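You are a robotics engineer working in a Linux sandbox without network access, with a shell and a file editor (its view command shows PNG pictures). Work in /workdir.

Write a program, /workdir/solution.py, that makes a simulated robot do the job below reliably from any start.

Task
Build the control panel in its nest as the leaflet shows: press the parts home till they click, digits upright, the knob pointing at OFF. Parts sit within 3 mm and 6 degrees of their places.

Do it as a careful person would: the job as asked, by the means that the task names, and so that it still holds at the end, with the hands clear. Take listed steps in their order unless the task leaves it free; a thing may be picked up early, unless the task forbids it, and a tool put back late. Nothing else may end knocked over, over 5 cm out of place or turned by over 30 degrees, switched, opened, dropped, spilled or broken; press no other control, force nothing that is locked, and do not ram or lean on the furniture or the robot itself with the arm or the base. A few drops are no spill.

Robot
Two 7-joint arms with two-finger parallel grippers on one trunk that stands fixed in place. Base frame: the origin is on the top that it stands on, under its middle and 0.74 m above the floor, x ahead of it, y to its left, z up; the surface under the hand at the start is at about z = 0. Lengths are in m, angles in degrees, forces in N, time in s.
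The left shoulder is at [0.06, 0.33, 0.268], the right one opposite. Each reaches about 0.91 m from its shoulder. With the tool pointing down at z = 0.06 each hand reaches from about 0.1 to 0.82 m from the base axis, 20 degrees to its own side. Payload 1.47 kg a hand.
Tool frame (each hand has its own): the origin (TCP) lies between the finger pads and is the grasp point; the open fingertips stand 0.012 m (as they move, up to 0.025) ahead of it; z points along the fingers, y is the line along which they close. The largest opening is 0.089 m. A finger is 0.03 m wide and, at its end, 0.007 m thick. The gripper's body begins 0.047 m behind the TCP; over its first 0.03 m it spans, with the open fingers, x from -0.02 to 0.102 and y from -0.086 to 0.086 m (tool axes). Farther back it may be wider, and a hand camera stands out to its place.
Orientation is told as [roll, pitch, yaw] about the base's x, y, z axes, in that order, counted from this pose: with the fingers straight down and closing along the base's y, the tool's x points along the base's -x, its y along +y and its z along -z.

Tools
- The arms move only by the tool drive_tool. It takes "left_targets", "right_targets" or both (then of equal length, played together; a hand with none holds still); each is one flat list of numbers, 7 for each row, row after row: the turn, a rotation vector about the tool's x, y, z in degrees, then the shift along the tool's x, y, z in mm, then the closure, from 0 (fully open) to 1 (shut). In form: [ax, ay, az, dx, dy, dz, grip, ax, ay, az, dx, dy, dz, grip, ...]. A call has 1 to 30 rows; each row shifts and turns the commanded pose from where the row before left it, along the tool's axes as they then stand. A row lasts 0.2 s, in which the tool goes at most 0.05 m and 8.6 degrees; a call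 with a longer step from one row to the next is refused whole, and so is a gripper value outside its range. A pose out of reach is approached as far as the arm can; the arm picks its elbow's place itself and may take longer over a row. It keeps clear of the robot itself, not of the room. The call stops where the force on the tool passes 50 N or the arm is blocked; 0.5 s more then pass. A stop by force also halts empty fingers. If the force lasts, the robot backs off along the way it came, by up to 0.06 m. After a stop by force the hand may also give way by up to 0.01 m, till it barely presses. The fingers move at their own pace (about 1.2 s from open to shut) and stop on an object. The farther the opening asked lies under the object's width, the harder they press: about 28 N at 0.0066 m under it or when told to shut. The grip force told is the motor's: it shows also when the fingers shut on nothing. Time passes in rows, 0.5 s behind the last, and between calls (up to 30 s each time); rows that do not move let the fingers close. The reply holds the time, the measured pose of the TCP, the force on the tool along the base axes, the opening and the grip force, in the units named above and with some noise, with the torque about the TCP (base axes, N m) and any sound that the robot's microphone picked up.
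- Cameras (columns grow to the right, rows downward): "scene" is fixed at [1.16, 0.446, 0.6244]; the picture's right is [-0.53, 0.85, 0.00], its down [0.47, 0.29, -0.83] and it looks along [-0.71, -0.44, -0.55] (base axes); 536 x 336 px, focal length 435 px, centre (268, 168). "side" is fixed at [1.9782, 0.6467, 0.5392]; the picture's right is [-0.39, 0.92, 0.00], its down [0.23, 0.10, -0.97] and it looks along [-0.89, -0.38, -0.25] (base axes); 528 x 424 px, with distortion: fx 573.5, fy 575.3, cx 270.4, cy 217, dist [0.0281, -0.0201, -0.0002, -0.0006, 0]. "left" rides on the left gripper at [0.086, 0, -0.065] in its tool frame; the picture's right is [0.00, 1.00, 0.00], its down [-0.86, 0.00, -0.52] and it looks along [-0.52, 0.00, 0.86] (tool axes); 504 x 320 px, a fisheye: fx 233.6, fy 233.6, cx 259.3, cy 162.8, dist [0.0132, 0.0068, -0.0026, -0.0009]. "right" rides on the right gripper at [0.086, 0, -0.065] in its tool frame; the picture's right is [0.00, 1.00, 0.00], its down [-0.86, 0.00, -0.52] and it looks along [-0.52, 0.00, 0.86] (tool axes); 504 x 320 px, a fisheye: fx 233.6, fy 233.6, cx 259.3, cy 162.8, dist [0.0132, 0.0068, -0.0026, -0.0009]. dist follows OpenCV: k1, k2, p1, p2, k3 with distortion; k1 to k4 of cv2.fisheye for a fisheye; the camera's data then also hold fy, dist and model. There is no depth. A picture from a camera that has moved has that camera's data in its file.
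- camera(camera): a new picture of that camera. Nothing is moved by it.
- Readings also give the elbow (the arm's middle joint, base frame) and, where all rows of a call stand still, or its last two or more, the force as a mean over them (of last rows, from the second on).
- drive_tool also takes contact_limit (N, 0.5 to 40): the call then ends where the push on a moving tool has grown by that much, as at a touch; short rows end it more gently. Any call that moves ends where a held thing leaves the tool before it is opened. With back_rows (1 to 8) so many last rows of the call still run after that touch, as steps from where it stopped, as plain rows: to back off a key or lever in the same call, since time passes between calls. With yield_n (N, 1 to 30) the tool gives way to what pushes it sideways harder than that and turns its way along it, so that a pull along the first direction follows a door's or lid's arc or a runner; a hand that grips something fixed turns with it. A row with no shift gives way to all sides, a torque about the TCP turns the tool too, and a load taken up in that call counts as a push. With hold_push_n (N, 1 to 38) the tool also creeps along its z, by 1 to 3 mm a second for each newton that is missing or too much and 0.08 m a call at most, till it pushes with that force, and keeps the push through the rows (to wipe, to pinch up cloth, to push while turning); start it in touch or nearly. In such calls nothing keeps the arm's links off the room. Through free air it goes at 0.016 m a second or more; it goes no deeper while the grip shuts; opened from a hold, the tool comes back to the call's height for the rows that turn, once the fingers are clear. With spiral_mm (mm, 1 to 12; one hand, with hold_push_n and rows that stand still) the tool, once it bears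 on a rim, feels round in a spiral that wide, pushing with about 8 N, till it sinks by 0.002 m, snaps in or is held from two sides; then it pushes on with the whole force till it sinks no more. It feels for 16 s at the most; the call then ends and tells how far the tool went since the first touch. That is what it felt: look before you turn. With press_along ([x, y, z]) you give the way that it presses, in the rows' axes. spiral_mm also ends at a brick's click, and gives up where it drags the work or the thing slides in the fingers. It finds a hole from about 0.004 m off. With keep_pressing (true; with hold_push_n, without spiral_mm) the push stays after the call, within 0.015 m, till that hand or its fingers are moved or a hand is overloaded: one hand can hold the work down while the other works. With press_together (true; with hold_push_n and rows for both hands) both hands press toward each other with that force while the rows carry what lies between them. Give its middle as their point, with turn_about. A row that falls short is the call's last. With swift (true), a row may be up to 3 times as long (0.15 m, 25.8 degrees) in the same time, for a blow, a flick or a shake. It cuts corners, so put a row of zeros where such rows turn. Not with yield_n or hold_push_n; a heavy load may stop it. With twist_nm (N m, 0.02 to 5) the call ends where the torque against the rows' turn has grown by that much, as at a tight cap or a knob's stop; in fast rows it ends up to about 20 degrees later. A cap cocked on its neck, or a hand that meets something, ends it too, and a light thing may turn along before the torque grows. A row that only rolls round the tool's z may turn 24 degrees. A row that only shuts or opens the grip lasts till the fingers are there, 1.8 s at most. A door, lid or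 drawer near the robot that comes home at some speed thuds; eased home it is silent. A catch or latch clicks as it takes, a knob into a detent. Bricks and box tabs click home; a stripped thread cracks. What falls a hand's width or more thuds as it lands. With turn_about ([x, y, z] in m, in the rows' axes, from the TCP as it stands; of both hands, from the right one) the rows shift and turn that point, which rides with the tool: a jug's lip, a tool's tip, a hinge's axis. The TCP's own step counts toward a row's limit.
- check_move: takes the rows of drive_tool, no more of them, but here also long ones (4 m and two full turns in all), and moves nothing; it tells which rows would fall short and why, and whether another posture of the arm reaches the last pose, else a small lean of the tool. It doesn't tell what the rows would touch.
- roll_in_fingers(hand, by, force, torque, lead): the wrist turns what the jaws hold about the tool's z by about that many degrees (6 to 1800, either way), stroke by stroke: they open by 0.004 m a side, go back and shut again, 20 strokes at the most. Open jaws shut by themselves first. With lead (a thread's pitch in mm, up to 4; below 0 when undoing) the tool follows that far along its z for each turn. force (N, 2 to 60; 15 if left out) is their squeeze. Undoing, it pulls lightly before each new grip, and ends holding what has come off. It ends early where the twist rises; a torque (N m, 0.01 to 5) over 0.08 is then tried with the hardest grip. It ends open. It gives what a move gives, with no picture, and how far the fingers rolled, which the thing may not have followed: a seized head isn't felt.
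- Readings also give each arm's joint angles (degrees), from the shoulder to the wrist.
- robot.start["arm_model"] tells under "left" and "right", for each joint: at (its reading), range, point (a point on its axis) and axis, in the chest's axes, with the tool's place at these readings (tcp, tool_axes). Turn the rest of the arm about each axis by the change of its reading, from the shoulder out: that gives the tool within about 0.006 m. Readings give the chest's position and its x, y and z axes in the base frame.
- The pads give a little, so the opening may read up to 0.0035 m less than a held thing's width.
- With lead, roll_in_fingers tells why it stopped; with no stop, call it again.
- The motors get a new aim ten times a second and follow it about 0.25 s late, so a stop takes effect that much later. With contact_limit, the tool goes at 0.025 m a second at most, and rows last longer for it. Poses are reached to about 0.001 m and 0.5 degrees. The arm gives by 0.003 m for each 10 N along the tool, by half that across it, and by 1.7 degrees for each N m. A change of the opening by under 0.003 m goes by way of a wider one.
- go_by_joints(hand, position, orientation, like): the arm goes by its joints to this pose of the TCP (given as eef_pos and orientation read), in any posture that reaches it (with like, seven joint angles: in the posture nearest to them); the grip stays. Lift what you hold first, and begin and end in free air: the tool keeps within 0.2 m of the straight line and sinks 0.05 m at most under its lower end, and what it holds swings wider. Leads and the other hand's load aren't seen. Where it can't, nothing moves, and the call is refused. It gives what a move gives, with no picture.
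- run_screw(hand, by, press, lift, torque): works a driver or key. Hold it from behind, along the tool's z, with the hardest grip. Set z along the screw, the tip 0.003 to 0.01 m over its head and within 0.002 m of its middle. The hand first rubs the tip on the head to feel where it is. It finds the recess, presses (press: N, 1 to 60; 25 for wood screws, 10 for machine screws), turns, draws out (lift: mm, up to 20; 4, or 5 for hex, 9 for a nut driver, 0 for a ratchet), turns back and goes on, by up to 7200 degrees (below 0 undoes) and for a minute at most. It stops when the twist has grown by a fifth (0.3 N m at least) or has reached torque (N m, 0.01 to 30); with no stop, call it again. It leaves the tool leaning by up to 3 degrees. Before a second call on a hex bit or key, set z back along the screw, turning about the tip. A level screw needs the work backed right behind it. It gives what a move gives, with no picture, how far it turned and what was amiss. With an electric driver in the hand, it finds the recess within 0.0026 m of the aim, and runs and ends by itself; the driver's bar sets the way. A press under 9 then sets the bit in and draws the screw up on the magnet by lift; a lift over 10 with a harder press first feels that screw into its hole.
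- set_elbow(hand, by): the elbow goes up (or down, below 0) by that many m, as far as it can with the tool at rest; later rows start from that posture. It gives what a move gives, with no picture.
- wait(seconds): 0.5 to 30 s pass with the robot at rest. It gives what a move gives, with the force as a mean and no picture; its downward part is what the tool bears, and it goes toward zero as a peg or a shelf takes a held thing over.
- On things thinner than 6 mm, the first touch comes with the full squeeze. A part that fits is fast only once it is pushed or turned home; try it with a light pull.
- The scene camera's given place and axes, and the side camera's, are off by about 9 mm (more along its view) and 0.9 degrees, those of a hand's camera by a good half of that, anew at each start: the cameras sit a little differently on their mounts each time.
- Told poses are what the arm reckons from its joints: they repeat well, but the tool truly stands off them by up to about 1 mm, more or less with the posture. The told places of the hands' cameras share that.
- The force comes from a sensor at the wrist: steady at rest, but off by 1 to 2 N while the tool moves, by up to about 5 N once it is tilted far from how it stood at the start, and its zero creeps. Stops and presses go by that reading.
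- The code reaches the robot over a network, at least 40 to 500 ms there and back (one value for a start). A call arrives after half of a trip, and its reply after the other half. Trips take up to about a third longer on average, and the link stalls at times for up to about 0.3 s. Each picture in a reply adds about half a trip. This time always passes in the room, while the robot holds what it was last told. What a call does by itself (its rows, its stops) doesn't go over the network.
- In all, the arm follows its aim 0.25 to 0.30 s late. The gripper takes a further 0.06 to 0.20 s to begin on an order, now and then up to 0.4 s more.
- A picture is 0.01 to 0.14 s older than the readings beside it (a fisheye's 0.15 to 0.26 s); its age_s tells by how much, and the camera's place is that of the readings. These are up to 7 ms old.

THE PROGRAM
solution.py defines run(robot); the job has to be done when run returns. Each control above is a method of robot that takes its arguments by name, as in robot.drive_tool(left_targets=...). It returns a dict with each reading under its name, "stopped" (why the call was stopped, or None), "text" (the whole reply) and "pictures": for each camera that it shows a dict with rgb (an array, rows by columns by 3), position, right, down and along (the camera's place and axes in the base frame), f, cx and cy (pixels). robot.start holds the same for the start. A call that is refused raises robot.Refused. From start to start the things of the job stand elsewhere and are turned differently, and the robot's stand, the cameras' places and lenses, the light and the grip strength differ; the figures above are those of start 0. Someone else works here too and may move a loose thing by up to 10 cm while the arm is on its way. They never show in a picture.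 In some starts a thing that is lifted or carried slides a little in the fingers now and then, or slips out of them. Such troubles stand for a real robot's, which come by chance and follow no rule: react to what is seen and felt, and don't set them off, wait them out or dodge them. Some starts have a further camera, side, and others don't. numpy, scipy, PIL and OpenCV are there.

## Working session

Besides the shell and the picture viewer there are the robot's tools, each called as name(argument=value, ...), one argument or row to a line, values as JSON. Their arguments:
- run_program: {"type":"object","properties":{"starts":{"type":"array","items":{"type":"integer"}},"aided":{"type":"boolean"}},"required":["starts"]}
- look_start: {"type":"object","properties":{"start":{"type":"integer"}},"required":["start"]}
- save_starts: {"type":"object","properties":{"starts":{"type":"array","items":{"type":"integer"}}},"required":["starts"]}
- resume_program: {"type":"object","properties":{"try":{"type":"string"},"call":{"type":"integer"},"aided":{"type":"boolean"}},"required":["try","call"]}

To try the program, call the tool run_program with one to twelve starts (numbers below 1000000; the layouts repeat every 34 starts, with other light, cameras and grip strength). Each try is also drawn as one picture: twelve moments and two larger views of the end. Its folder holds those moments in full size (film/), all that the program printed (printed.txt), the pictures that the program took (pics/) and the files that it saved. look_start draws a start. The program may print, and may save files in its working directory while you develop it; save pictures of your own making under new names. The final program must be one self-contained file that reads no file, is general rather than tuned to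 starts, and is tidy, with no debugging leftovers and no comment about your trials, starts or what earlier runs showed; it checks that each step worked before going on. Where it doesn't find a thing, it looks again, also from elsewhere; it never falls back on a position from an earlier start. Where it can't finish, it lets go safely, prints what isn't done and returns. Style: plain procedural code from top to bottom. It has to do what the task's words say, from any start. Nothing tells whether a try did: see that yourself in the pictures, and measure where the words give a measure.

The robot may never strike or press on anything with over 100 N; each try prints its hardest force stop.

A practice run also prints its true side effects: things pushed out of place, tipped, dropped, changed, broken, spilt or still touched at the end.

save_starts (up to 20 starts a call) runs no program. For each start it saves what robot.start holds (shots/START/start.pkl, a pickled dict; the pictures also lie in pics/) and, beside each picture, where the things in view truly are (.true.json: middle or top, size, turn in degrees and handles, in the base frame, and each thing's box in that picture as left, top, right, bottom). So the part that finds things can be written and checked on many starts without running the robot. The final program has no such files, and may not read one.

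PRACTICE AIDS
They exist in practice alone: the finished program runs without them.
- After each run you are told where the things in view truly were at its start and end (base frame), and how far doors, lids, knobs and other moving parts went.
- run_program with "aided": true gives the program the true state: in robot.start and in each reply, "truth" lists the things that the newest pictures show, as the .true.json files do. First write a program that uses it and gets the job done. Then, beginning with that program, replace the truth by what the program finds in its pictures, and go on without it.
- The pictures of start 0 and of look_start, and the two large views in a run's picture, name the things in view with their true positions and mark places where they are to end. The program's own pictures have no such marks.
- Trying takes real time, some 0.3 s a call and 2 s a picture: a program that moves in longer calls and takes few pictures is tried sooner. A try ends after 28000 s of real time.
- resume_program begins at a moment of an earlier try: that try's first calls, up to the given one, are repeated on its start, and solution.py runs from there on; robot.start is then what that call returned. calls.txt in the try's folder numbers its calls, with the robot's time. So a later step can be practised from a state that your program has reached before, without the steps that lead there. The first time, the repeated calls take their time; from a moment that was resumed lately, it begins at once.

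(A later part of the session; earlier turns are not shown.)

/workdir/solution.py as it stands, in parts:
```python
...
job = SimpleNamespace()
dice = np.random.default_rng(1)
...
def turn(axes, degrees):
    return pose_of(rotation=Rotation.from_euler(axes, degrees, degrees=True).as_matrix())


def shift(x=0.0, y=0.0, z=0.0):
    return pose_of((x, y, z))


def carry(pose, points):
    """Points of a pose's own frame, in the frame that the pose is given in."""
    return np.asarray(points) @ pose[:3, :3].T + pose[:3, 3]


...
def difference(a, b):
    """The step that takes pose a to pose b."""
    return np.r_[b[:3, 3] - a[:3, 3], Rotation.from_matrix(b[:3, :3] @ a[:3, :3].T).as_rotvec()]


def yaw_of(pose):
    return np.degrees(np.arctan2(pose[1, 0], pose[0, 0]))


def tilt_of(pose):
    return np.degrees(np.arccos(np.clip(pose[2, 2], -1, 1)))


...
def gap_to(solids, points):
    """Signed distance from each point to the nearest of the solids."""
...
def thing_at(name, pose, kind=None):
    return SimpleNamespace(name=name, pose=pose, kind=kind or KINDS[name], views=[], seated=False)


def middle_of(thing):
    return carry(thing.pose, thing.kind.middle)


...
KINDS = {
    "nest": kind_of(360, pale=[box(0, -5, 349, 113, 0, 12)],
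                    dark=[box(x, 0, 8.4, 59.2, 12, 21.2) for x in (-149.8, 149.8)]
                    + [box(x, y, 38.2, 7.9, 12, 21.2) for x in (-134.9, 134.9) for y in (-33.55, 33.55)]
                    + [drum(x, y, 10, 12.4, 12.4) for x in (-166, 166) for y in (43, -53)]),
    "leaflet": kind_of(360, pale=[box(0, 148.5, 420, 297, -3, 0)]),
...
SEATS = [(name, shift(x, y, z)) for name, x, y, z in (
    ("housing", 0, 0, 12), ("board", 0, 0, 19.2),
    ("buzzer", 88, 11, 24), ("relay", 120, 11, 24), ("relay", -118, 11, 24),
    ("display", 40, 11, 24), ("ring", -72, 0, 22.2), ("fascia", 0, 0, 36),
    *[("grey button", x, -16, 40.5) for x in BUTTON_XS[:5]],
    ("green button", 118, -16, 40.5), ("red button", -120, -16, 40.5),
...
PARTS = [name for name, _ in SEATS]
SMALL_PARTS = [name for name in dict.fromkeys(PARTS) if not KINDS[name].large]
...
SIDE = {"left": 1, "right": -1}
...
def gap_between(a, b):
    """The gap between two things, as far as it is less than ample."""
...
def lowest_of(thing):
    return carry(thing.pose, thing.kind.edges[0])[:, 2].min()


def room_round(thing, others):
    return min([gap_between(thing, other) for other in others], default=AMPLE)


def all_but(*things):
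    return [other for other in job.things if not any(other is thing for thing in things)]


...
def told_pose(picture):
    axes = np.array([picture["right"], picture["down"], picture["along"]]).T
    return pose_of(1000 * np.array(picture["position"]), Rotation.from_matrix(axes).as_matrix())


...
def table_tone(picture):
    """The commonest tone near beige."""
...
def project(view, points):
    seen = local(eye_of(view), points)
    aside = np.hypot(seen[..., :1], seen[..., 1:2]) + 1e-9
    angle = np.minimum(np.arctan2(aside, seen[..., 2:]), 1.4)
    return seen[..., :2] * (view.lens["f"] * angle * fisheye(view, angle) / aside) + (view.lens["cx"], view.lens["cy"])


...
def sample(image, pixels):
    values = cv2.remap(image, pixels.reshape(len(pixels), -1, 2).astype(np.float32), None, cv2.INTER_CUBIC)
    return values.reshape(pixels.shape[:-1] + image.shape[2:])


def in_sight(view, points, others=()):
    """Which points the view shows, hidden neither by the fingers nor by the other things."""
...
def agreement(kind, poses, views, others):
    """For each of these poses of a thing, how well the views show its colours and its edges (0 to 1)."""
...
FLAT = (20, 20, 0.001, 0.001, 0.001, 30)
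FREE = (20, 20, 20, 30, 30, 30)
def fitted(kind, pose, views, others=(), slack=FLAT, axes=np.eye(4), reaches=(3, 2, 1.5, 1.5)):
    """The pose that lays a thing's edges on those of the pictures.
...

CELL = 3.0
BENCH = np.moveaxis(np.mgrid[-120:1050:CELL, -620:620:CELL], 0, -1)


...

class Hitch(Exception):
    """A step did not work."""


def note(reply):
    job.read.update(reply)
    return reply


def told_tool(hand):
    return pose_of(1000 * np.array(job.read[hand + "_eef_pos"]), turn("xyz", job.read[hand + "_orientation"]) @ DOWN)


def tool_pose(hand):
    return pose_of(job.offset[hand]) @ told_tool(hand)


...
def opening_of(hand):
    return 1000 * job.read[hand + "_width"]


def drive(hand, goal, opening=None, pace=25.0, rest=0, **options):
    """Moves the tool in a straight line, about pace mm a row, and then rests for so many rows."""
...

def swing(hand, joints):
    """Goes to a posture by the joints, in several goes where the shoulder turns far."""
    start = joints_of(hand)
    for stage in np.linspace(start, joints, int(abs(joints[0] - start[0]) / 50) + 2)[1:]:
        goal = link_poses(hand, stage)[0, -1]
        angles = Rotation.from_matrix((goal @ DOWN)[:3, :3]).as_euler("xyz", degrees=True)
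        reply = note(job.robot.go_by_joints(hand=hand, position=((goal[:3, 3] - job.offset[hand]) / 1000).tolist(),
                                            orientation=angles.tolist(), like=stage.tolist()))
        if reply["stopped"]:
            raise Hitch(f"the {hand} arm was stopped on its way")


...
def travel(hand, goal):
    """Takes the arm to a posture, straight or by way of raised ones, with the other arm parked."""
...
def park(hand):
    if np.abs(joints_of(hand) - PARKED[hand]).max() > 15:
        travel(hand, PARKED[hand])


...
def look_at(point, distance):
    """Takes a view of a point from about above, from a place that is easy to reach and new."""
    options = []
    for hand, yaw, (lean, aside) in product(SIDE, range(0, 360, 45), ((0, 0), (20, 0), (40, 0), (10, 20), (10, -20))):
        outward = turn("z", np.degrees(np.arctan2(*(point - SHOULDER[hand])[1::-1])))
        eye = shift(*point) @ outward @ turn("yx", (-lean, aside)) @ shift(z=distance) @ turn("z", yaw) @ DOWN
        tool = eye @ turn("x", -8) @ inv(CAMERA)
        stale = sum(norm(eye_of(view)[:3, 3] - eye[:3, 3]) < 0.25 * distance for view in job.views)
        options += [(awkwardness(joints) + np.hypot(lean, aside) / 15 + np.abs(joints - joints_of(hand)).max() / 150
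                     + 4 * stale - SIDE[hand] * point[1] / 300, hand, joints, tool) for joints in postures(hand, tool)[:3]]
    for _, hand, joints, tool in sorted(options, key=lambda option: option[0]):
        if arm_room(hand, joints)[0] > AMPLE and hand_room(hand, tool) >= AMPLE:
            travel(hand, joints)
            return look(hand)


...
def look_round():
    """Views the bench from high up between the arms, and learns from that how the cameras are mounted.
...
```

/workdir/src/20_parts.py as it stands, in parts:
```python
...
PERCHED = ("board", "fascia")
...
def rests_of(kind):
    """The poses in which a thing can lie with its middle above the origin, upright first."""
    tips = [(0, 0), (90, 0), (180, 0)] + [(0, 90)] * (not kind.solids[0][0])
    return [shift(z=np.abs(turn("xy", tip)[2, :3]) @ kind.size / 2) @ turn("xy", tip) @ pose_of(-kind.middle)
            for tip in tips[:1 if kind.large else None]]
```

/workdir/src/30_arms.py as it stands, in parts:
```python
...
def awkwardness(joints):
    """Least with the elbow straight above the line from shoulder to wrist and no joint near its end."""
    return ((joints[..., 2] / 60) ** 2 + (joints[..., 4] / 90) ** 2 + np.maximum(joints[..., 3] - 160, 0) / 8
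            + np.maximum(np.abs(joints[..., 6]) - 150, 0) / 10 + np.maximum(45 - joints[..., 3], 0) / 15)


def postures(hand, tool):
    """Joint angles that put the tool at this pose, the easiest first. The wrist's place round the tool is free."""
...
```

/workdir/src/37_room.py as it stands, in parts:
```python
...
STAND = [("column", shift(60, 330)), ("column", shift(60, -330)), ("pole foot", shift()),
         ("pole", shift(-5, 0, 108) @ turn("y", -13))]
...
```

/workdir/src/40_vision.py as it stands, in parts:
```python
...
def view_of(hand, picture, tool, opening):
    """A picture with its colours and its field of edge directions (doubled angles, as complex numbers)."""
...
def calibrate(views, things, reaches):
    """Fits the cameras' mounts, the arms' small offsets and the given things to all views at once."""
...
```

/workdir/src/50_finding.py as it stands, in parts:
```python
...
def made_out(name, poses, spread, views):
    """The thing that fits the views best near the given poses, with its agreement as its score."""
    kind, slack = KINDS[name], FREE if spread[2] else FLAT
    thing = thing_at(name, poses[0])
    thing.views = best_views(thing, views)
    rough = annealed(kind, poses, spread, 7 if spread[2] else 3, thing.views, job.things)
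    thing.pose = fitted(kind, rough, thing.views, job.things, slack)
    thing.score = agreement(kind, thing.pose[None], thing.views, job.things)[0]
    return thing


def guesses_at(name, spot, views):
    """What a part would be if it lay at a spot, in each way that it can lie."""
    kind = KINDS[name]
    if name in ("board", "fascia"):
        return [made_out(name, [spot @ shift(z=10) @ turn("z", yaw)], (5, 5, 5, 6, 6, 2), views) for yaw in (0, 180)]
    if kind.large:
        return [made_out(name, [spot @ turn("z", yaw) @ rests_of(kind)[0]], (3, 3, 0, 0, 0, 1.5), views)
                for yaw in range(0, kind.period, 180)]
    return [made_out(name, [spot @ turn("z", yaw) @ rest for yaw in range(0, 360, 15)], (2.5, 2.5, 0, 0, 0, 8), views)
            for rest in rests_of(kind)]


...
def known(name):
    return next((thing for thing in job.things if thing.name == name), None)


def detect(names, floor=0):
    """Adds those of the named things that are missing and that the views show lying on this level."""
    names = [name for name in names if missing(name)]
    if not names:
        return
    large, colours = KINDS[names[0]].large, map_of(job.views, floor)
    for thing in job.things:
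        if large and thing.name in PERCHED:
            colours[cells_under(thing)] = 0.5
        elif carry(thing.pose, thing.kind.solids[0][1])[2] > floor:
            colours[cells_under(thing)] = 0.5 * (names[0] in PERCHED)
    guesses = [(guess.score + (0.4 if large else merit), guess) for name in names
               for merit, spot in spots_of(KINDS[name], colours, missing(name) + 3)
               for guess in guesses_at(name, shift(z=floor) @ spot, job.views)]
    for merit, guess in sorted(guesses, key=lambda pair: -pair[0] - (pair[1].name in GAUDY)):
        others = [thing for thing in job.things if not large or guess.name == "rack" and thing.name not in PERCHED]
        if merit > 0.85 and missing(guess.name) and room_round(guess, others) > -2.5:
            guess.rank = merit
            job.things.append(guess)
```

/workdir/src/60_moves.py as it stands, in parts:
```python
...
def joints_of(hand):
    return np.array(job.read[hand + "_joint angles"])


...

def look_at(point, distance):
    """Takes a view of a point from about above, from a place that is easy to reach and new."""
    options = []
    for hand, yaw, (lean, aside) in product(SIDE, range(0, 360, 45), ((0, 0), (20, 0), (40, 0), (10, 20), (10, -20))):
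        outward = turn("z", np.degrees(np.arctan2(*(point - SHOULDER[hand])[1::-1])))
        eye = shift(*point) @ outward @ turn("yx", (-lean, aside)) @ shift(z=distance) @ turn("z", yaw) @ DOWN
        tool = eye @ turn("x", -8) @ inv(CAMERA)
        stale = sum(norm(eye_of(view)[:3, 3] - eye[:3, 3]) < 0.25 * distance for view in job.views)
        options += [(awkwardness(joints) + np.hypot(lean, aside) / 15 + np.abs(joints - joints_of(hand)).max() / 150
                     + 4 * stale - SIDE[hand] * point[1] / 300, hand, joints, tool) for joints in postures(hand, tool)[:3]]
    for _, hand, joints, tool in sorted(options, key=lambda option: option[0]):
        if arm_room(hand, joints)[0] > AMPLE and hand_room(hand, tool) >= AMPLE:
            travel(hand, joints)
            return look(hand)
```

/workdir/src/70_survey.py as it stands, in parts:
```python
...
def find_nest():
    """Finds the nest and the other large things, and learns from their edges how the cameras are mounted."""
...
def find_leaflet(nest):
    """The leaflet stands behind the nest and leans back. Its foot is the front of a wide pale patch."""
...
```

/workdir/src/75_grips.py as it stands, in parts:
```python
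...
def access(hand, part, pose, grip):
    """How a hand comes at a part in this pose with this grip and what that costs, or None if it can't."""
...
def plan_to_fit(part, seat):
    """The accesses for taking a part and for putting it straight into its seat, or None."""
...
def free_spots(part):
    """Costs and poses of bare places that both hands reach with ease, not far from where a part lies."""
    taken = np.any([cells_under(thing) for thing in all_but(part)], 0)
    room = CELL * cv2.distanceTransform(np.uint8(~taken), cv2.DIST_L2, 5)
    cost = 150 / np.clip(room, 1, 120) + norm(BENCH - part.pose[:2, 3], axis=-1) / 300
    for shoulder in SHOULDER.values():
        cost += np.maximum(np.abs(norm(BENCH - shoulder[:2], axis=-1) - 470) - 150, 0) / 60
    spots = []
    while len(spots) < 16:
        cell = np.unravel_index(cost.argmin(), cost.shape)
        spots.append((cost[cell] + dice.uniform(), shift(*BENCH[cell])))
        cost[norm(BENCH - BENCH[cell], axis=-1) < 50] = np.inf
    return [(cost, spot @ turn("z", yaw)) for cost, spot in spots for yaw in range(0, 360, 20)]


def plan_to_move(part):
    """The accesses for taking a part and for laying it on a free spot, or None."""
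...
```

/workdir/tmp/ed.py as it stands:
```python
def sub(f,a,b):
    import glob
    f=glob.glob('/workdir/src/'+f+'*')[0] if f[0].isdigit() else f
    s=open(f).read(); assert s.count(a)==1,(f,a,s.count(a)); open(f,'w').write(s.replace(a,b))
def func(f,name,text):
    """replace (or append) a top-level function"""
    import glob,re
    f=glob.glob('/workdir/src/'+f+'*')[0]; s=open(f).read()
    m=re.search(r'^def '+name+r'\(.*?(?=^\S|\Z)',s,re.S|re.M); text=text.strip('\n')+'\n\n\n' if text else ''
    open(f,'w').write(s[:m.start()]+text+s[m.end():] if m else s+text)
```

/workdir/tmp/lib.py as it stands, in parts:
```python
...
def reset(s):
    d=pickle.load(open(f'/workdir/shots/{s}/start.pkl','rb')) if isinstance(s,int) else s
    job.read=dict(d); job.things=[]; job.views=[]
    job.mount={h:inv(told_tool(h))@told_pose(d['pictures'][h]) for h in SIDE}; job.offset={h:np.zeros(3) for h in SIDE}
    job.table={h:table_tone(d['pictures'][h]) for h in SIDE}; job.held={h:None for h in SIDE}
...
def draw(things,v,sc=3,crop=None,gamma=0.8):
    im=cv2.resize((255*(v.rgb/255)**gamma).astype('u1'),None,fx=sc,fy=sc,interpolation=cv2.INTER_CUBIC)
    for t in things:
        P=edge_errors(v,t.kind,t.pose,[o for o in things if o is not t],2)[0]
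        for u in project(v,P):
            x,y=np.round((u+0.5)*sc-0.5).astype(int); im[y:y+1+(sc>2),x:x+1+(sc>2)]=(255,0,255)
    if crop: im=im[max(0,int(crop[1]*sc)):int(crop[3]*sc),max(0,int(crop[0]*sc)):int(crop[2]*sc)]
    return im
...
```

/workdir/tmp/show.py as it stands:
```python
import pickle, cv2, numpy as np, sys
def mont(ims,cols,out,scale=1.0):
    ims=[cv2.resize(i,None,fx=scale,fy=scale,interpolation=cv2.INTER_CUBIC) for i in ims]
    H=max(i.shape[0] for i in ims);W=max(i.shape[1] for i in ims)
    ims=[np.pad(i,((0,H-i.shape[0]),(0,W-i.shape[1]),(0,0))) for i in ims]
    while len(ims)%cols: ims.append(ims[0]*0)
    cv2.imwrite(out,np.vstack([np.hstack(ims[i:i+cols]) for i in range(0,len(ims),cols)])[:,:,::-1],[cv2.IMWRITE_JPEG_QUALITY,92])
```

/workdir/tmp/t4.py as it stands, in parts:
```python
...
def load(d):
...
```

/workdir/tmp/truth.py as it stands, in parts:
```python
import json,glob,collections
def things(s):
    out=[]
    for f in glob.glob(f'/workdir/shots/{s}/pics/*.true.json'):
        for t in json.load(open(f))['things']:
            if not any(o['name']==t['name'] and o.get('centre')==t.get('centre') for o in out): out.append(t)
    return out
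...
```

```bash
cd /workdir && cat > tmp/p.py <<'EOF'
exec(open('tmp/ed.py').read())
sub('75','- 470) - 150, 0) / 60','- 460) - 130, 0) / 25')
func('60','note','''
def note(reply):
    job.read.update(reply)
    job.heard += " ".join(line for line in reply["text"].splitlines() if line.startswith("heard"))
    return reply
''')
sub('60','def swing','''def aim(hand, goal):
    """Moves the tool to a pose in free air and corrects what its joints leave over."""
    for _ in range(3):
        if drive(hand, goal, rest=2)["stopped"]:
            raise Hitch(f"the {hand} hand was stopped")
        if norm(difference(tool_pose(hand), goal)[:2]) < 0.3:
            return


def swing''')
sub('60','((0, 0), (20, 0), (40, 0), (10, 20), (10, -20))','VIEW_LEANS')
sub('60','class Hitch','''VIEW_LEANS = ((0, 0), (20, 0), (40, 0), (-25, 0), (-45, 0), (10, 25), (10, -25), (35, 25), (35, -25))


class Hitch''')
func('70','take_stock','''
def take_stock():
    look_round()
    find_nest()
    if not known("nest"):
        raise Hitch("the nest is not to be seen")
    nest = known("nest").pose
    large, leaflet = job.things[len(STAND):], find_leaflet(nest)
    job.things += [leaflet, thing_at("wall and meter", nest)]
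    for x, y in product((340, -340), (-190, 150)):
        look_at(carry(nest, (x, y, 0)), 300)
    calibrate(job.views, large, (3, 2, 2, 1.5, 1.5, 1.5))
    leaflet.pose = find_leaflet(nest).pose
    detect(["rack"])
    detect(SMALL_PARTS)
''')
func('70','loose','''
def loose(names):
    return [thing for thing in job.things if thing.name in names and not thing.seated]


def forget(part):
    job.things = all_but(part)
    job.last_seen[part.name] = middle_of(part)


def search(name):
    """Looks over the bench, beginning where the part was seen last, till it shows."""
    nest = known("nest").pose
    first = job.last_seen.get(name, nest[:3, 3])
    places = [first, first] + list(carry(nest, list(product(range(-400, 401, 200), (-200, 0, 200), [0]))))
    for place in sorted(places, key=lambda place: norm(place - first)):
        look_at(place, 240)
        for floor in FLOORS[:1 if KINDS[name].large else None]:
            detect([name], floor)
            if loose([name]):
                return
    raise Hitch(f"no {name} is to be seen")


def mark_on(part, tint):
    """Where the mark of this tint lies on a part's top, in the part's frame."""
    points = part.kind.size * dice.uniform((-0.5, -0.5, 1), (0.5, 0.5, 1), (3000, 3))
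    points = points[gap_to(part.kind.solids, points - (0, 0, 5)) < -2.5]
    weights = 1e-9
    for view in part.views:
        strength = sample(view.rgb, project(view, carry(part.pose, points))) @ tint
        weights += in_sight(view, carry(part.pose, points)) * np.maximum(strength - np.median(strength), 0) ** 2
    return weights @ points / weights.sum()


def examine(part):
    """Takes a close look at a part and what lies round it. Returns the part as it is now seen, or None."""
    place, floor = middle_of(part), 0 if part.kind.large else min(FLOORS, key=lambda z: abs(z - lowest_of(part)))
    job.views = []
    for _ in range(2):
        look_at(place, 210 if part.kind.large else 170)
    forget(part)
    detect([part.name], floor)
    part = next((thing for thing in loose([part.name]) if norm((middle_of(thing) - place)[:2]) < 14), None)
    if part and part.name == "knob":
        x, y, _ = mark_on(part, (1, -0.5, -0.5))
        part.pose = part.pose @ turn("z", np.degrees(np.arctan2(-x, y)))
    if part and part.name == "display" and mark_on(part, (0, 1, 0))[0] > 0:
        part.pose = part.pose @ turn("z", 180)
    return part
''')
sub('50','CELL = 3.0\n','CELL = 3.0\nFLOORS = (0, 12, 22, 48)\n')
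EOF
python tmp/p.py
cat > src/80_handling.py <<'EOF'
# ------------------------------------------------------------------ handling a part

def above(tool, access, distance):
    return shift(*distance * access.way) @ tool


def let_go(access):
    """Opens the fingers and draws the hand back."""
    hand = access.hand
    drive(hand, tool_pose(hand), access.opening, rest=2)
    if part := job.held[hand]:
        part.pose, job.held[hand] = tool_pose(hand) @ part.in_hand, None
    drive(hand, above(tool_pose(hand), access, HOVER), pace=12)


def pick_up(part, take):
    hand, width = take.hand, take.grip.width
    travel(hand, take.joints)
    drive(hand, tool_pose(hand), take.opening, rest=2)
    views = [look(hand)]
    slack = (5, 5, 0.5, 0.5, 0.5, 2) if part.kind.large else (5, 5, 0.001, 0.001, 0.001, 1)
    pose = fitted(part.kind, take.pose, views, all_but(part), slack)
    LOG("  hover", dd(take.pose, pose), agreement(part.kind, pose[None], views, all_but(part)))
    if agreement(part.kind, pose[None], views, all_but(part))[0] < 0.55 * part.score:
        raise Hitch(f"the {part.name} is no longer where it was")
    goal = pose @ take.grip.tool
    aim(hand, above(goal, take, 28))
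    drive(hand, goal, pace=5, contact_limit=6)
    if norm(difference(tool_pose(hand), goal)[:3]) < 2.5:
        drive(hand, tool_pose(hand), width - 8, rest=3)
    LOG("  grip", dd(goal, tool_pose(hand)), round(opening_of(hand) - width, 1))
    if abs(opening_of(hand) - width) > 1.5:
        let_go(take)
        raise Hitch(f"the fingers did not close on the {part.name}")
    part.in_hand, job.held[hand] = inv(tool_pose(hand)) @ pose, part
    part.in_hand[1, 3] = inv(take.grip.tool)[1, 3]
    drive(hand, above(tool_pose(hand), take, HOVER), pace=10)


def check_grip(part, access):
    if opening_of(access.hand) < access.grip.width - 4:
        part.pose, job.held[access.hand] = tool_pose(access.hand) @ part.in_hand, None
        forget(part)
        job.views = []
        raise Hitch(f"the {part.name} slipped out of the fingers")


def bring_over(part, put):
    """Carries a part to above its goal and looks how it now sits in the fingers."""
    check_grip(part, put)
    travel(put.hand, put.joints)
    view, tool = look(put.hand), tool_pose(put.hand)
    check_grip(part, put)
    pose = fitted(part.kind, tool @ part.in_hand, [view], (), (1, 1, 0.3, 0.2, 5, 3), tool)
    LOG("  in hand", dd(part.in_hand, inv(tool) @ pose), agreement(part.kind, pose[None], [view], ()))
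    part.pose, part.in_hand = pose, inv(tool) @ pose
    return view


def move_aside(part):
    if not (plan := plan_to_move(part)):
        raise Hitch(f"no hand can get at the {part.name}")
    take, put = plan
    LOG("MOVE", part.name, take.hand, pp(take.pose @ take.grip.tool), "->", pp(put.pose @ put.grip.tool))
    pick_up(part, take)
    bring_over(part, put)
    goal = put.pose @ inv(part.in_hand)
    drive(put.hand, above(goal, put, 20))
    drive(put.hand, shift(z=-0.5) @ goal, pace=2, contact_limit=3)
    LOG("  laid", dd(goal, tool_pose(put.hand)), job.read[put.hand + "_wrist_force"])
    let_go(put)


def seat_pose(seat):
    """A seat's pose, reckoned from the topmost large part that is in place."""
    base = job.things_built[-1]
    return base.pose @ inv(dict(SEATS).get(base.name, np.eye(4))) @ seat


def put_in(part, put, seat):
    hand, base = put.hand, job.things_built[-1]
    view = bring_over(part, put)
    before = base.pose
    base.pose = fitted(base.kind, base.pose, [view], all_but(base), (5, 5, 0.1, 0.05, 0.05, 2))
    goal = seat_pose(seat) @ inv(part.in_hand)
    aim(hand, shift(z=30) @ goal)
    job.heard = ""
    drive(hand, shift(z=-3) @ goal, pace=3, contact_limit=5)
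    LOG("  base", dd(before, base.pose)[[0, 1, 5]], "touch", dd(goal, tool_pose(hand))[:3], job.read[hand + "_wrist_force"], job.heard)
    if "snap" not in job.heard:
        drive(hand, tool_pose(hand), rest=4, hold_push_n=12, spiral_mm=3)
        LOG("  press", dd(goal, tool_pose(hand))[:3], job.read[hand + "_wrist_force"], job.heard, job.read["stopped"])
    let_go(put)
    view = look(hand)
    part.pose = fitted(part.kind, seat_pose(seat), [view], all_but(part), FREE if part.kind.large else FLAT)
    LOG("  seated", dd(seat_pose(seat), part.pose), agreement(part.kind, part.pose[None], [view], all_but(part)), job.heard)
    part.seated = True
    if part.kind.large:
        job.things_built.append(part)


def fit(name, seat):
    """Does one step of the leaflet."""
    for _ in range(10):
        try:
            if not loose([name]):
                search(name)
            goal = thing_at(name, seat_pose(seat))
            part = max(loose([name]), key=lambda part: room_round(part, all_but(part)) - tilt_of(part.pose))
            blocker = next((other for other in loose(PARTS) if other is not part and gap_between(other, goal) < 8), None)
            if not (part := examine(blocker or part)):
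                raise Hitch("not there")
            LOG(part.name.upper(), pp(part.pose), round(part.score, 2), round(part.rank, 2), round(job.read["time"]))
            if not blocker and (plan := plan_to_fit(part, goal.pose)):
                pick_up(part, plan[0])
                return put_in(part, plan[1], seat)
            move_aside(part)
        except Hitch as hitch:
            LOG("HITCH", hitch)
    raise Hitch(f"the {name} could not be put in")


def run(robot):
    begin(robot)
    take_stock()
    job.things_built = [known("nest")]
    for name, seat in SEATS:
        fit(name, seat)
    for hand in SIDE:
        park(hand)


EOF
cat > src/xbase.py <<'EOF'
import pickle,time,os,traceback
np.set_printoptions(suppress=True,linewidth=200,precision=2)
PICS=[]; STATES=[]
def pp(T): return f"{T[:3,3].round(1)} yaw {yaw_of(T):.1f} tilt {tilt_of(T):.1f}"
def dd(a,b): d=difference(a,b); return np.r_[d[:3],np.degrees(d[3:])].round(1)
def LOG(*a): print(f"{job.robot.n}/{len(PICS)}",' '.join(str(x) for x in a).replace('[ ','[').replace('   ',' ').replace('  ',' '),flush=True)
def state(): return pickle.dumps(dict(mount=job.mount,offset=job.offset,things=[{k:v for k,v in vars(t).items() if k not in('kind','views')} for t in job.things],held={h:t and t.name for h,t in job.held.items()}))
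_look=look
def look(c):
    v=_look(c); p=dict(v.lens); p['tag']=''; p['cam']=c; p['truth']=job.robot.truth; p['state']=state(); p['n']=job.robot.n
    p['S']={k:x for k,x in job.read.items() if k!='pictures'}; v.index=len(PICS)
    PICS.append(p); return v
class Spy:
    def __init__(s,r): s.r=r; s.truth=None; s.n=0; s.start=r.start; s.Refused=r.Refused; s.log=open('trace.txt','w')
    def __getattr__(s,n):
        def f(**k):
            s.n+=1; x=getattr(s.r,n)(**k)
            if n=='camera': s.truth=x.get('truth')
            else:
                h=k.get('hand') or ('left' if 'left_targets' in k else 'right')
                if n!='wait': print(s.n,n[:5],h[0],{a:b for a,b in k.items() if np.isscalar(b) and a!='hand'},np.round(1000*np.array(x[h+'_eef_pos']),1),x[h+'_orientation'],'w',round(1000*x[h+'_width'],1),'F',x[h+'_wrist_force'],np.round(x[h+'_joint angles']).astype(int),x['stopped'] or '',[l for l in x['text'].split('\n') if not l.startswith(('left','right','time','chest','stopped'))] or '',file=s.log,flush=True)
            return x
        return f
def begin(robot):
    job.robot=Spy(robot); job.read=dict(robot.start); job.things=[thing_at(*each) for each in STAND]; job.views=[]; job.held=dict.fromkeys(SIDE)
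    job.mount={h:inv(told_tool(h))@told_pose(robot.start['pictures'][h]) for h in SIDE}; job.offset={h:np.zeros(3) for h in SIDE}; job.closure={h:0. for h in SIDE}
    job.table={h:table_tone(robot.start['pictures'][h]) for h in SIDE}; job.heard=''; job.last_seen={}
def dump():
    pickle.dump(PICS,open('pics.pkl','wb'))
    pickle.dump({k:(v if k!='pictures' else {h:v[h] for h in SIDE}) for k,v in job.robot.start.items()},open('start.pkl','wb'))
_run=run
def run(robot):
    try: _run(robot)
    except Exception: traceback.print_exc(file=__import__('sys').stdout)
    dump(); print('cpu',round(time.process_time()))
EOF
cat > tmp/mk.sh <<'EOF'
#!/bin/bash
cat src/[0-9]*.py src/xbase.py $1 > solution.py
python -c "import solution"
EOF
tmp/mk.sh; df -h /workdir | tail -1
```

```text
/dev/vda        252G  2.0G   80G   3% /
```

run_program(
  starts=[28],
  aided=true,
)

```text
start 28: the program ran to its end; ended at 345 s after 170 calls; force stops 0; side effects: none; picture: runs/019_start28/film.png
truly, at the start (base frame, m): panel housing middle [0.509, 0.117, 0.015], turned 178.0 degrees; circuit board middle [0.589, -0.126, 0.033], turned 104.0 degrees; light ring middle [0.766, 0.118, 0.013], turned -2.0 degrees; relay middle [0.728, -0.209, 0.009], turned 9.0 degrees; relay middle [0.755, -0.04, 0.009], turned -83.0 degrees; display module middle [0.84, 0.205, 0.01], turned -2.0 degrees; buzzer middle [0.535, 0.248, 0.009], turned -4.0 degrees; fascia middle [0.251, -0.087, 0.016], turned 168.0 degrees; red power button middle [0.271, 0.131, 0.009], turned -90.0 degrees; grey option button middle [0.444, -0.199, 0.009], turned -154.0 degrees; grey option button middle [0.458, 0.208, 0.009], turned 12.0 degrees; grey option button middle [0.257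, 0.172, 0.009], turned -29.0 degrees; grey option button middle [0.32, 0.156, 0.009], turned 89.0 degrees; grey option button middle [0.552, 0.201, 0.009], turned -116.0 degrees; green start button middle [0.194, 0.135, 0.009], turned -24.0 degrees; display window middle [0.172, 0.187, 0.006], turned -155.0 degrees
truly, at the end (base frame, m): panel housing middle [0.533, 0.001, 0.041], turned -180.0 degrees; circuit board middle [0.589, -0.127, 0.033], turned 100.0 degrees; light ring middle [0.766, 0.118, 0.013], turned -2.0 degrees; relay middle [0.728, -0.209, 0.009], turned 9.0 degrees; relay middle [0.755, -0.04, 0.009], turned -83.0 degrees; display module middle [0.84, 0.205, 0.01], turned -2.0 degrees; buzzer middle [0.535, 0.248, 0.009], turned -4.0 degrees; fascia middle [0.251, -0.087, 0.016], turned 168.0 degrees; red power button middle [0.271, 0.131, 0.009], turned -90.0 degrees; grey option button middle [0.444, -0.199, 0.009], turned -154.0 degrees; grey option button middle [0.458, 0.208, 0.009], turned 12.0 degrees; grey option button middle [0.257, 0.172, 0.009], turned -29.0 degrees; grey option button middle [0.32, 0.156, 0.009], turned 89.0 degrees; grey option button middle [0.552, 0.201, 0.009], turned -116.0 degrees; green start button middle [0.194, 0.135, 0.009], turned -24.0 degrees; display window middle [0.172, 0.187, 0.006], turned -155.0 degrees
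62/18 HITCH not there
68/20 HITCH not there
75/22 HITCH not there
81/24 HOUSING [493. 117.1 -0. ] yaw 178.1 tilt 0.0 0.7 1.1 175
86/25  hover [2. 0.2 0.2 0.4 0.1 -0. ] [0.63]
89/25  grip [-0.5 -0. 0.1 0.1 -0.2 0.1] 0.0
93/26  in hand [-0. 0.2 0. -0. -0.1 -0. ] [0.63]
97/26  base [0. 0. 0.] touch [0.9 0.2 18.5] [-0.2, -0.4, 0.0] 
98/26  press [-0.9 1.4 12.2] [-3.5, -3.4, 8.7] None
102/27  seated [8.4 0.3 1.9 0.6 1.4 0.1] [0.55] 
109/29 HITCH not there
122/33 HITCH not there
128/35 HITCH not there
134/37 HITCH not there
140/39 HITCH not there
146/41 HITCH not there
152/43 HITCH not there
158/45 HITCH not there
164/47 HITCH not there
170/49 BOARD [616.9 -286.5 10.8] yaw 99.5 tilt 18.6 0.56 0.96 344
170/49 HITCH no hand can get at the board
Traceback (most recent call last):
  File "solution.py", line 1237, in run
    try: _run(robot)
         ~~~~^^^^^^^
  File "solution.py", line 1200, in run
    fit(name, seat)
    ~~~^^^^^^^^^^^^
  File "solution.py", line 1192, in fit
    raise Hitch(f"the {name} could not be put in")
<run_path>.Hitch: the board could not be put in
cpu 117
```

```bash
cd /workdir && cat >> tmp/lib.py <<'EOF'
def LOG(*a): print(*a)
def load_run(d):
    global PICS
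    d=glob.glob(f'/workdir/runs/{d}*')[0] if not d.startswith('runs') else d
    reset(pickle.load(open(d+'/start.pkl','rb'))); PICS=pickle.load(open(d+'/pics.pkl','rb')); job.last_seen={}
def pic(i,state=True):
    p=PICS[i]; job.read=p['S']
    if state:
        S=pickle.loads(p['state']); job.mount=S['mount']; job.offset=S['offset']
        job.things=[SimpleNamespace(kind=KINDS[t['name']],views=[],**t) for t in S['things']]
    return view_of(p['cam'],p,told_tool(p['cam']),1000*p['S'][p['cam']+'_width'])
def sheet(idx,cols=3,sc=1,crop=None,model=True,out='tmp/a.jpg'):
    I=[]
    for i in idx:
        v=pic(i); im=np.ascontiguousarray(draw(job.things[4:] if model else [],v,sc,crop)); cv2.putText(im,str(i),(3,14),0,.5,(255,255,0),1); I.append(im)
    while len(I)%cols: I.append(0*I[0])
    cv2.imwrite(out,np.vstack([np.hstack(I[k:k+cols]) for k in range(0,len(I),cols)])[...,::-1],[1,92])
EOF
cat > tmp/v.py <<'EOF'
# usage: v.py run "idx" [cols sc crop model]
exec(open('tmp/lib.py').read()); load_run(sys.argv[1]); eval('sheet('+sys.argv[2]+')')
EOF
python tmp/v.py 019 "range(16,25)"
```

```text
(no output)
```

View /workdir/tmp/a.jpg

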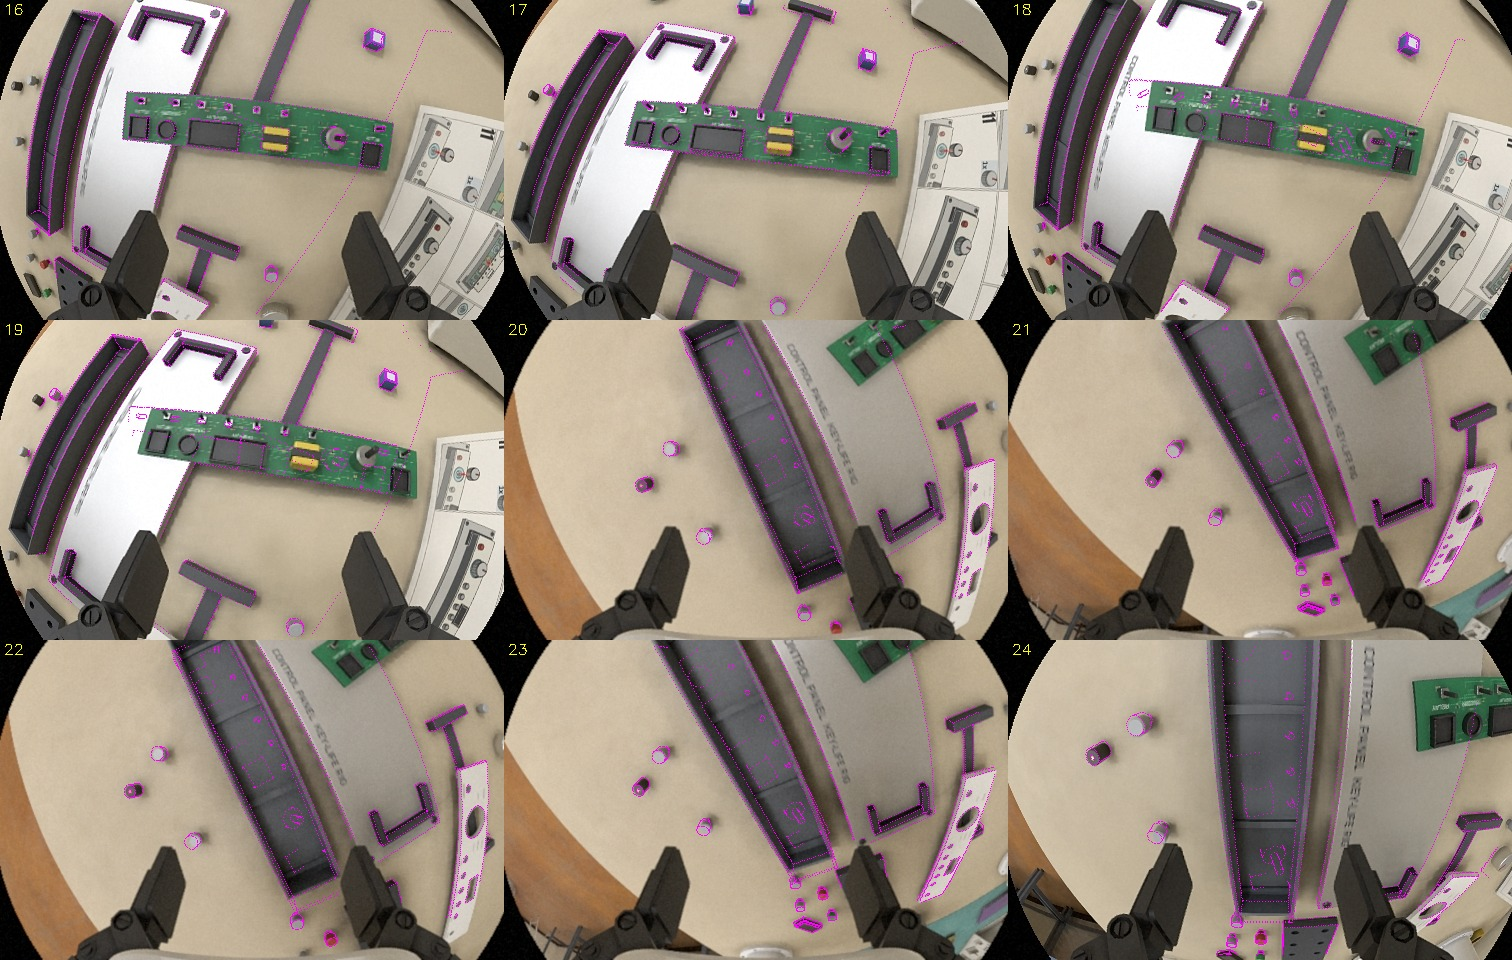

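```bash
cd /workdir && cat > tmp/p.py <<'EOF'
exec(open('tmp/ed.py').read())
func('70','take_stock','''
def take_stock():
    look_round()
    find_nest()
    if not known("nest"):
        raise Hitch("the nest is not to be seen")
    nest, large = known("nest").pose, job.things[len(STAND):]
    stand_ins = [thing_at("leaflet", nest @ shift(x, 280) @ turn("x", 60)) for x in (-70, 70)]
    job.things += [thing_at("wall and meter", nest)] + stand_ins
    for x, y in ((0, 230), (340, 150), (-340, 150), (340, -190), (-340, -190)):
        look_at(carry(nest, (x, y, 0)), 300)
    job.things = all_but(*stand_ins)
    for thing in loose(["housing", "board", "fascia"]):
        job.things = all_but(thing)
        job.things.append(max(guesses_at(thing.name, thing.pose, job.views), key=lambda guess: guess.score))
    calibrate(job.views, loose([thing.name for thing in large]), (3, 2, 2, 1.5, 1.5, 1.5))
    job.things.append(find_leaflet(nest))
    detect(["rack"])
    detect(SMALL_PARTS)
''')
func('50','guesses_at','''
def guesses_at(name, spot, views):
    """What a part would be if it lay at a spot, in each way that it can lie."""
    kind = KINDS[name]
    if kind.large:
        spread = (4, 4, 4, 5, 5, 1.5) if name in PERCHED else (3, 3, 0, 0, 0, 1.5)
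        return [made_out(name, [spot @ turn("z", yaw) @ shift(x) @ rests_of(kind)[0] for x in range(-30, 31, 3)], spread, views)
                for yaw in range(0, kind.period, 180)]
    return [made_out(name, [spot @ turn("z", yaw) @ rest for yaw in range(0, 360, 15)], (2.5, 2.5, 0, 0, 0, 8), views)
            for rest in rests_of(kind)]
''')
sub('50','thing = thing_at(name, poses[0])','thing = thing_at(name, poses[len(poses) // 2])')
sub('50','shift(z=floor) @ spot','shift(z=floor + 10 * (name in PERCHED)) @ spot')
sub('60','def look_at(point, distance):','def look_at(point, distance, across=(0, 0, 0)):')
sub('60','''from a place that is easy to reach and new."""''','''from a place that is easy to reach and new.

    The picture's width is turned toward the direction across.
    """''')
sub('60','< 0.25 * distance for view in job.views)','< 0.45 * distance for view in job.views)\n        cost = 4 * stale + np.hypot(lean, aside) / 15 + 6 * abs(eye[:3, 1] @ across) - SIDE[hand] * point[1] / 300')
sub('60','''[(awkwardness(joints) + np.hypot(lean, aside) / 15 + np.abs(joints - joints_of(hand)).max() / 150
                     + 4 * stale - SIDE[hand] * point[1] / 300, hand, joints, tool) for joints in postures(hand, tool)[:3]]''','''[(cost + awkwardness(joints) + np.abs(joints - joints_of(hand)).max() / 150, hand, joints, tool)
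                    for joints in postures(hand, tool)[:3]]''')
func('70','examine','''
def examine(part):
    """Takes a close look at a part. Returns the part as it is now seen, or None."""
    name, place, large = part.name, middle_of(part), part.kind.large
    job.views = []
    for _ in range(2):
        look_at(place, 210 if large else 170, part.pose[:3, 0] * large)
    forget(part)
    if large:
        part = max(guesses_at(name, part.pose, job.views), key=lambda guess: guess.score)
        job.things += [part] * int(part.score > 0.55)
        part.rank = 0
    detect([name], 0 if large else min(FLOORS, key=lambda z: abs(z - lowest_of(part))))
    part = next((thing for thing in loose([name]) if norm((middle_of(thing) - place)[:2]) < 14), None)
    if part and name == "knob":
        x, y, _ = mark_on(part, (1, -0.5, -0.5))
        part.pose = part.pose @ turn("z", np.degrees(np.arctan2(-x, y)))
    if part and name == "display" and mark_on(part, (0, 1, 0))[0] > 0:
        part.pose = part.pose @ turn("z", 180)
    return part
''')
EOF
python tmp/p.py; tmp/mk.sh
```

```text
(no output)
```

run_program(
  starts=[28],
  aided=true,
)

```text
start 28: the program ran to its end; ended at 1195 s after 466 calls; force stops 0; side effects: none; picture: runs/020_start28/film.png
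truly, at the start (base frame, m): panel housing middle [0.509, 0.117, 0.015], turned 178.0 degrees; circuit board middle [0.589, -0.126, 0.033], turned 104.0 degrees; light ring middle [0.766, 0.118, 0.013], turned -2.0 degrees; relay middle [0.728, -0.209, 0.009], turned 9.0 degrees; relay middle [0.755, -0.04, 0.009], turned -83.0 degrees; display module middle [0.84, 0.205, 0.01], turned -2.0 degrees; buzzer middle [0.535, 0.248, 0.009], turned -4.0 degrees; fascia middle [0.251, -0.087, 0.016], turned 168.0 degrees; red power button middle [0.271, 0.131, 0.009], turned -90.0 degrees; grey option button middle [0.444, -0.199, 0.009], turned -154.0 degrees; grey option button middle [0.458, 0.208, 0.009], turned 12.0 degrees; grey option button middle [0.257, 0.172, 0.009], turned -29.0 degrees; grey option button middle [0.32, 0.156, 0.009], turned 89.0 degrees; grey option button middle [0.552, 0.201, 0.009], turned -116.0 degrees; green start button middle [0.194, 0.135, 0.009], turned -24.0 degrees; display window middle [0.172, 0.187, 0.006], turned -155.0 degrees
truly, at the end (base frame, m): panel housing middle [0.519, 0.0, 0.027], turned 0.0 degrees; circuit board middle [0.504, 0.0, 0.05], turned -180.0 degrees; light ring middle [0.766, 0.118, 0.013], turned -2.0 degrees; relay middle [0.728, -0.209, 0.009], turned 9.0 degrees; relay middle [0.755, -0.04, 0.009], turned -83.0 degrees; display module middle [0.84, 0.205, 0.01], turned -2.0 degrees; buzzer middle [0.535, 0.248, 0.009], turned -4.0 degrees; fascia middle [0.251, -0.087, 0.016], turned 168.0 degrees; red power button middle [0.271, 0.131, 0.009], turned -90.0 degrees; grey option button middle [0.444, -0.199, 0.009], turned -154.0 degrees; grey option button middle [0.458, 0.208, 0.009],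 turned 12.0 degrees; grey option button middle [0.257, 0.172, 0.009], turned -29.0 degrees; grey option button middle [0.32, 0.156, 0.009], turned 89.0 degrees; grey option button middle [0.552, 0.201, 0.009], turned -116.0 degrees; green start button middle [0.194, 0.135, 0.009], turned -24.0 degrees; display window middle [0.172, 0.187, 0.006], turned -155.0 degrees
65/19 BOARD [588.5 -126.2 11.7] yaw 104.3 tilt 0.1 0.76 0 152
65/19 MOVE board right [585.1 -145.2 45.6] yaw -75.7 tilt 179.9 -> [-133.7 -91.5 34. ] yaw 160.0 tilt 180.0
71/20  hover [0. 0.2 0.4 0.1 -0. -0.1] [0.63]
76/20  grip [0.5 0.4 -0.1 -0.2 -0. 0.3] 0.3
77/20 HITCH the right arm finds no free way
87/22 HITCH not there
94/24 HOUSING [508.1 116.8 -0. ] yaw -1.8 tilt 0.0 0.51 0.91 206
98/25  hover [-0.5 0.2 0.3 0.3 -0. -0. ] [0.38]
101/25  grip [-0.2 -0.1 -0.1 -0.3 -0.5 -0. ] 0.0
105/26  in hand [-0.7 0.2 -0. -0. -0.1 -0.1] [0.38]
109/26  base [0. 0. 0.] touch [-0.1 -0.2 0.3] [1.0, -0.5, -1.3] 
110/26  press [0.4 0.1 -1.9] [1.0, -0.4, 4.4] None
114/27  seated [1.9 -0.5 -0. -1.7 0.3 -0. ] [0.38] 
139/34 HITCH not there
155/38 HITCH not there
162/40 HITCH not there
222/57 HITCH no board is to be seen
246/63 HITCH not there
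314/81 HITCH not there
356/91 HITCH not there
420/108 HITCH no board is to be seen
439/112 HITCH not there
466/118 HITCH not there
Traceback (most recent call last):
  File "solution.py", line 1248, in run
    try: _run(robot)
         ~~~~^^^^^^^
  File "solution.py", line 1211, in run
    fit(name, seat)
    ~~~^^^^^^^^^^^^
  File "solution.py", line 1203, in fit
    raise Hitch(f"the {name} could not be put in")
<run_path>.Hitch: the board could not be put in
cpu 456
```

```bash
cd /workdir && python tmp/v.py 020 "[12,19,22,23,24,25]"
```

```text
(no output)
```

View /workdir/tmp/a.jpg

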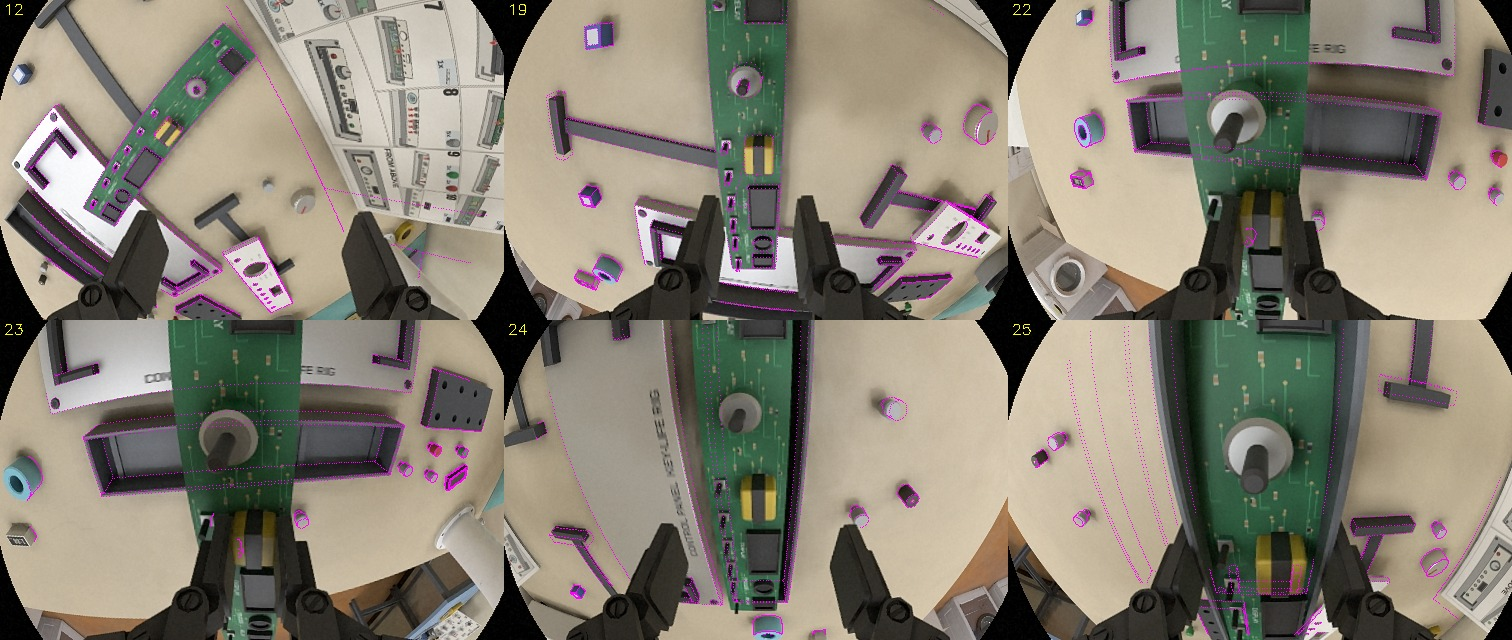

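```bash
cd /workdir && cat > tmp/p.py <<'EOF'
exec(open('tmp/ed.py').read())
sub('75','for thing in all_but(part)], 0)','for thing in all_but(part)], 0) | (BENCH[..., 0] < 60)')
func('80','move_aside','''
def lay_down(part, put):
    bring_over(part, put)
    goal = put.pose @ inv(part.in_hand)
    drive(put.hand, above(goal, put, 25))
    drive(put.hand, shift(z=-0.5) @ goal, pace=2, contact_limit=3)
    LOG("  laid", dd(goal, tool_pose(put.hand)), job.read[put.hand + "_wrist_force"])
    let_go(put)
''')
func('80','fit','''
def transfer(part, take, put, seat=None):
    """Takes a part to its seat, or else to a free spot. If that fails on the way, it goes back where it lay."""
    pick_up(part, take)
    try:
        lay_down(part, put) if seat is None else put_in(part, put, seat)
    finally:
        if job.held[take.hand]:
            lay_down(part, take)


def move_aside(part):
    if not (plan := plan_to_move(part)):
        raise Hitch(f"no hand can get at the {part.name}")
    take, put = plan
    LOG("MOVE", part.name, take.hand, pp(take.pose @ take.grip.tool), "->", pp(put.pose @ put.grip.tool))
    transfer(part, *plan)


def fit(name, seat):
    """Does one step of the leaflet."""
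    for _ in range(10):
        try:
            if not loose([name]):
                search(name)
            goal = thing_at(name, seat_pose(seat))
            part = max(loose([name]), key=lambda part: room_round(part, all_but(part)) - tilt_of(part.pose))
            blocker = next((other for other in loose(PARTS) if other is not part and gap_between(other, goal) < 8), None)
            if not (part := examine(blocker or part)):
                raise Hitch("not there")
            LOG(part.name.upper(), pp(part.pose), round(part.score, 2), round(part.rank, 2), round(job.read["time"]))
            if not blocker and (plan := plan_to_fit(part, goal.pose)):
                return transfer(part, *plan, seat)
            move_aside(part)
        except Hitch as hitch:
            LOG("HITCH", hitch)
            if any(job.held.values()):
                raise
    raise Hitch(f"the {name} could not be put in")
''')
sub('src/xbase.py',"def LOG(*a): print(","HITCHES=[]; MAXH=3\ndef LOG(*a):\n    if a[0]=='HITCH': HITCHES.append(a)\n    print(")
sub('src/xbase.py',"flush=True)\ndef state","flush=True)\n    if len(HITCHES)>MAXH: raise SystemError('too many')\ndef state")
sub('src/xbase.py',"traceback.print_exc(file=__import__('sys').stdout)","traceback.print_exc(-3,file=__import__('sys').stdout)")
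sub('src/xbase.py',"print('cpu',round(time.process_time()))","print('cpu',round(time.process_time()))")
EOF
python tmp/p.py; tmp/mk.sh
```

```text
(no output)
```

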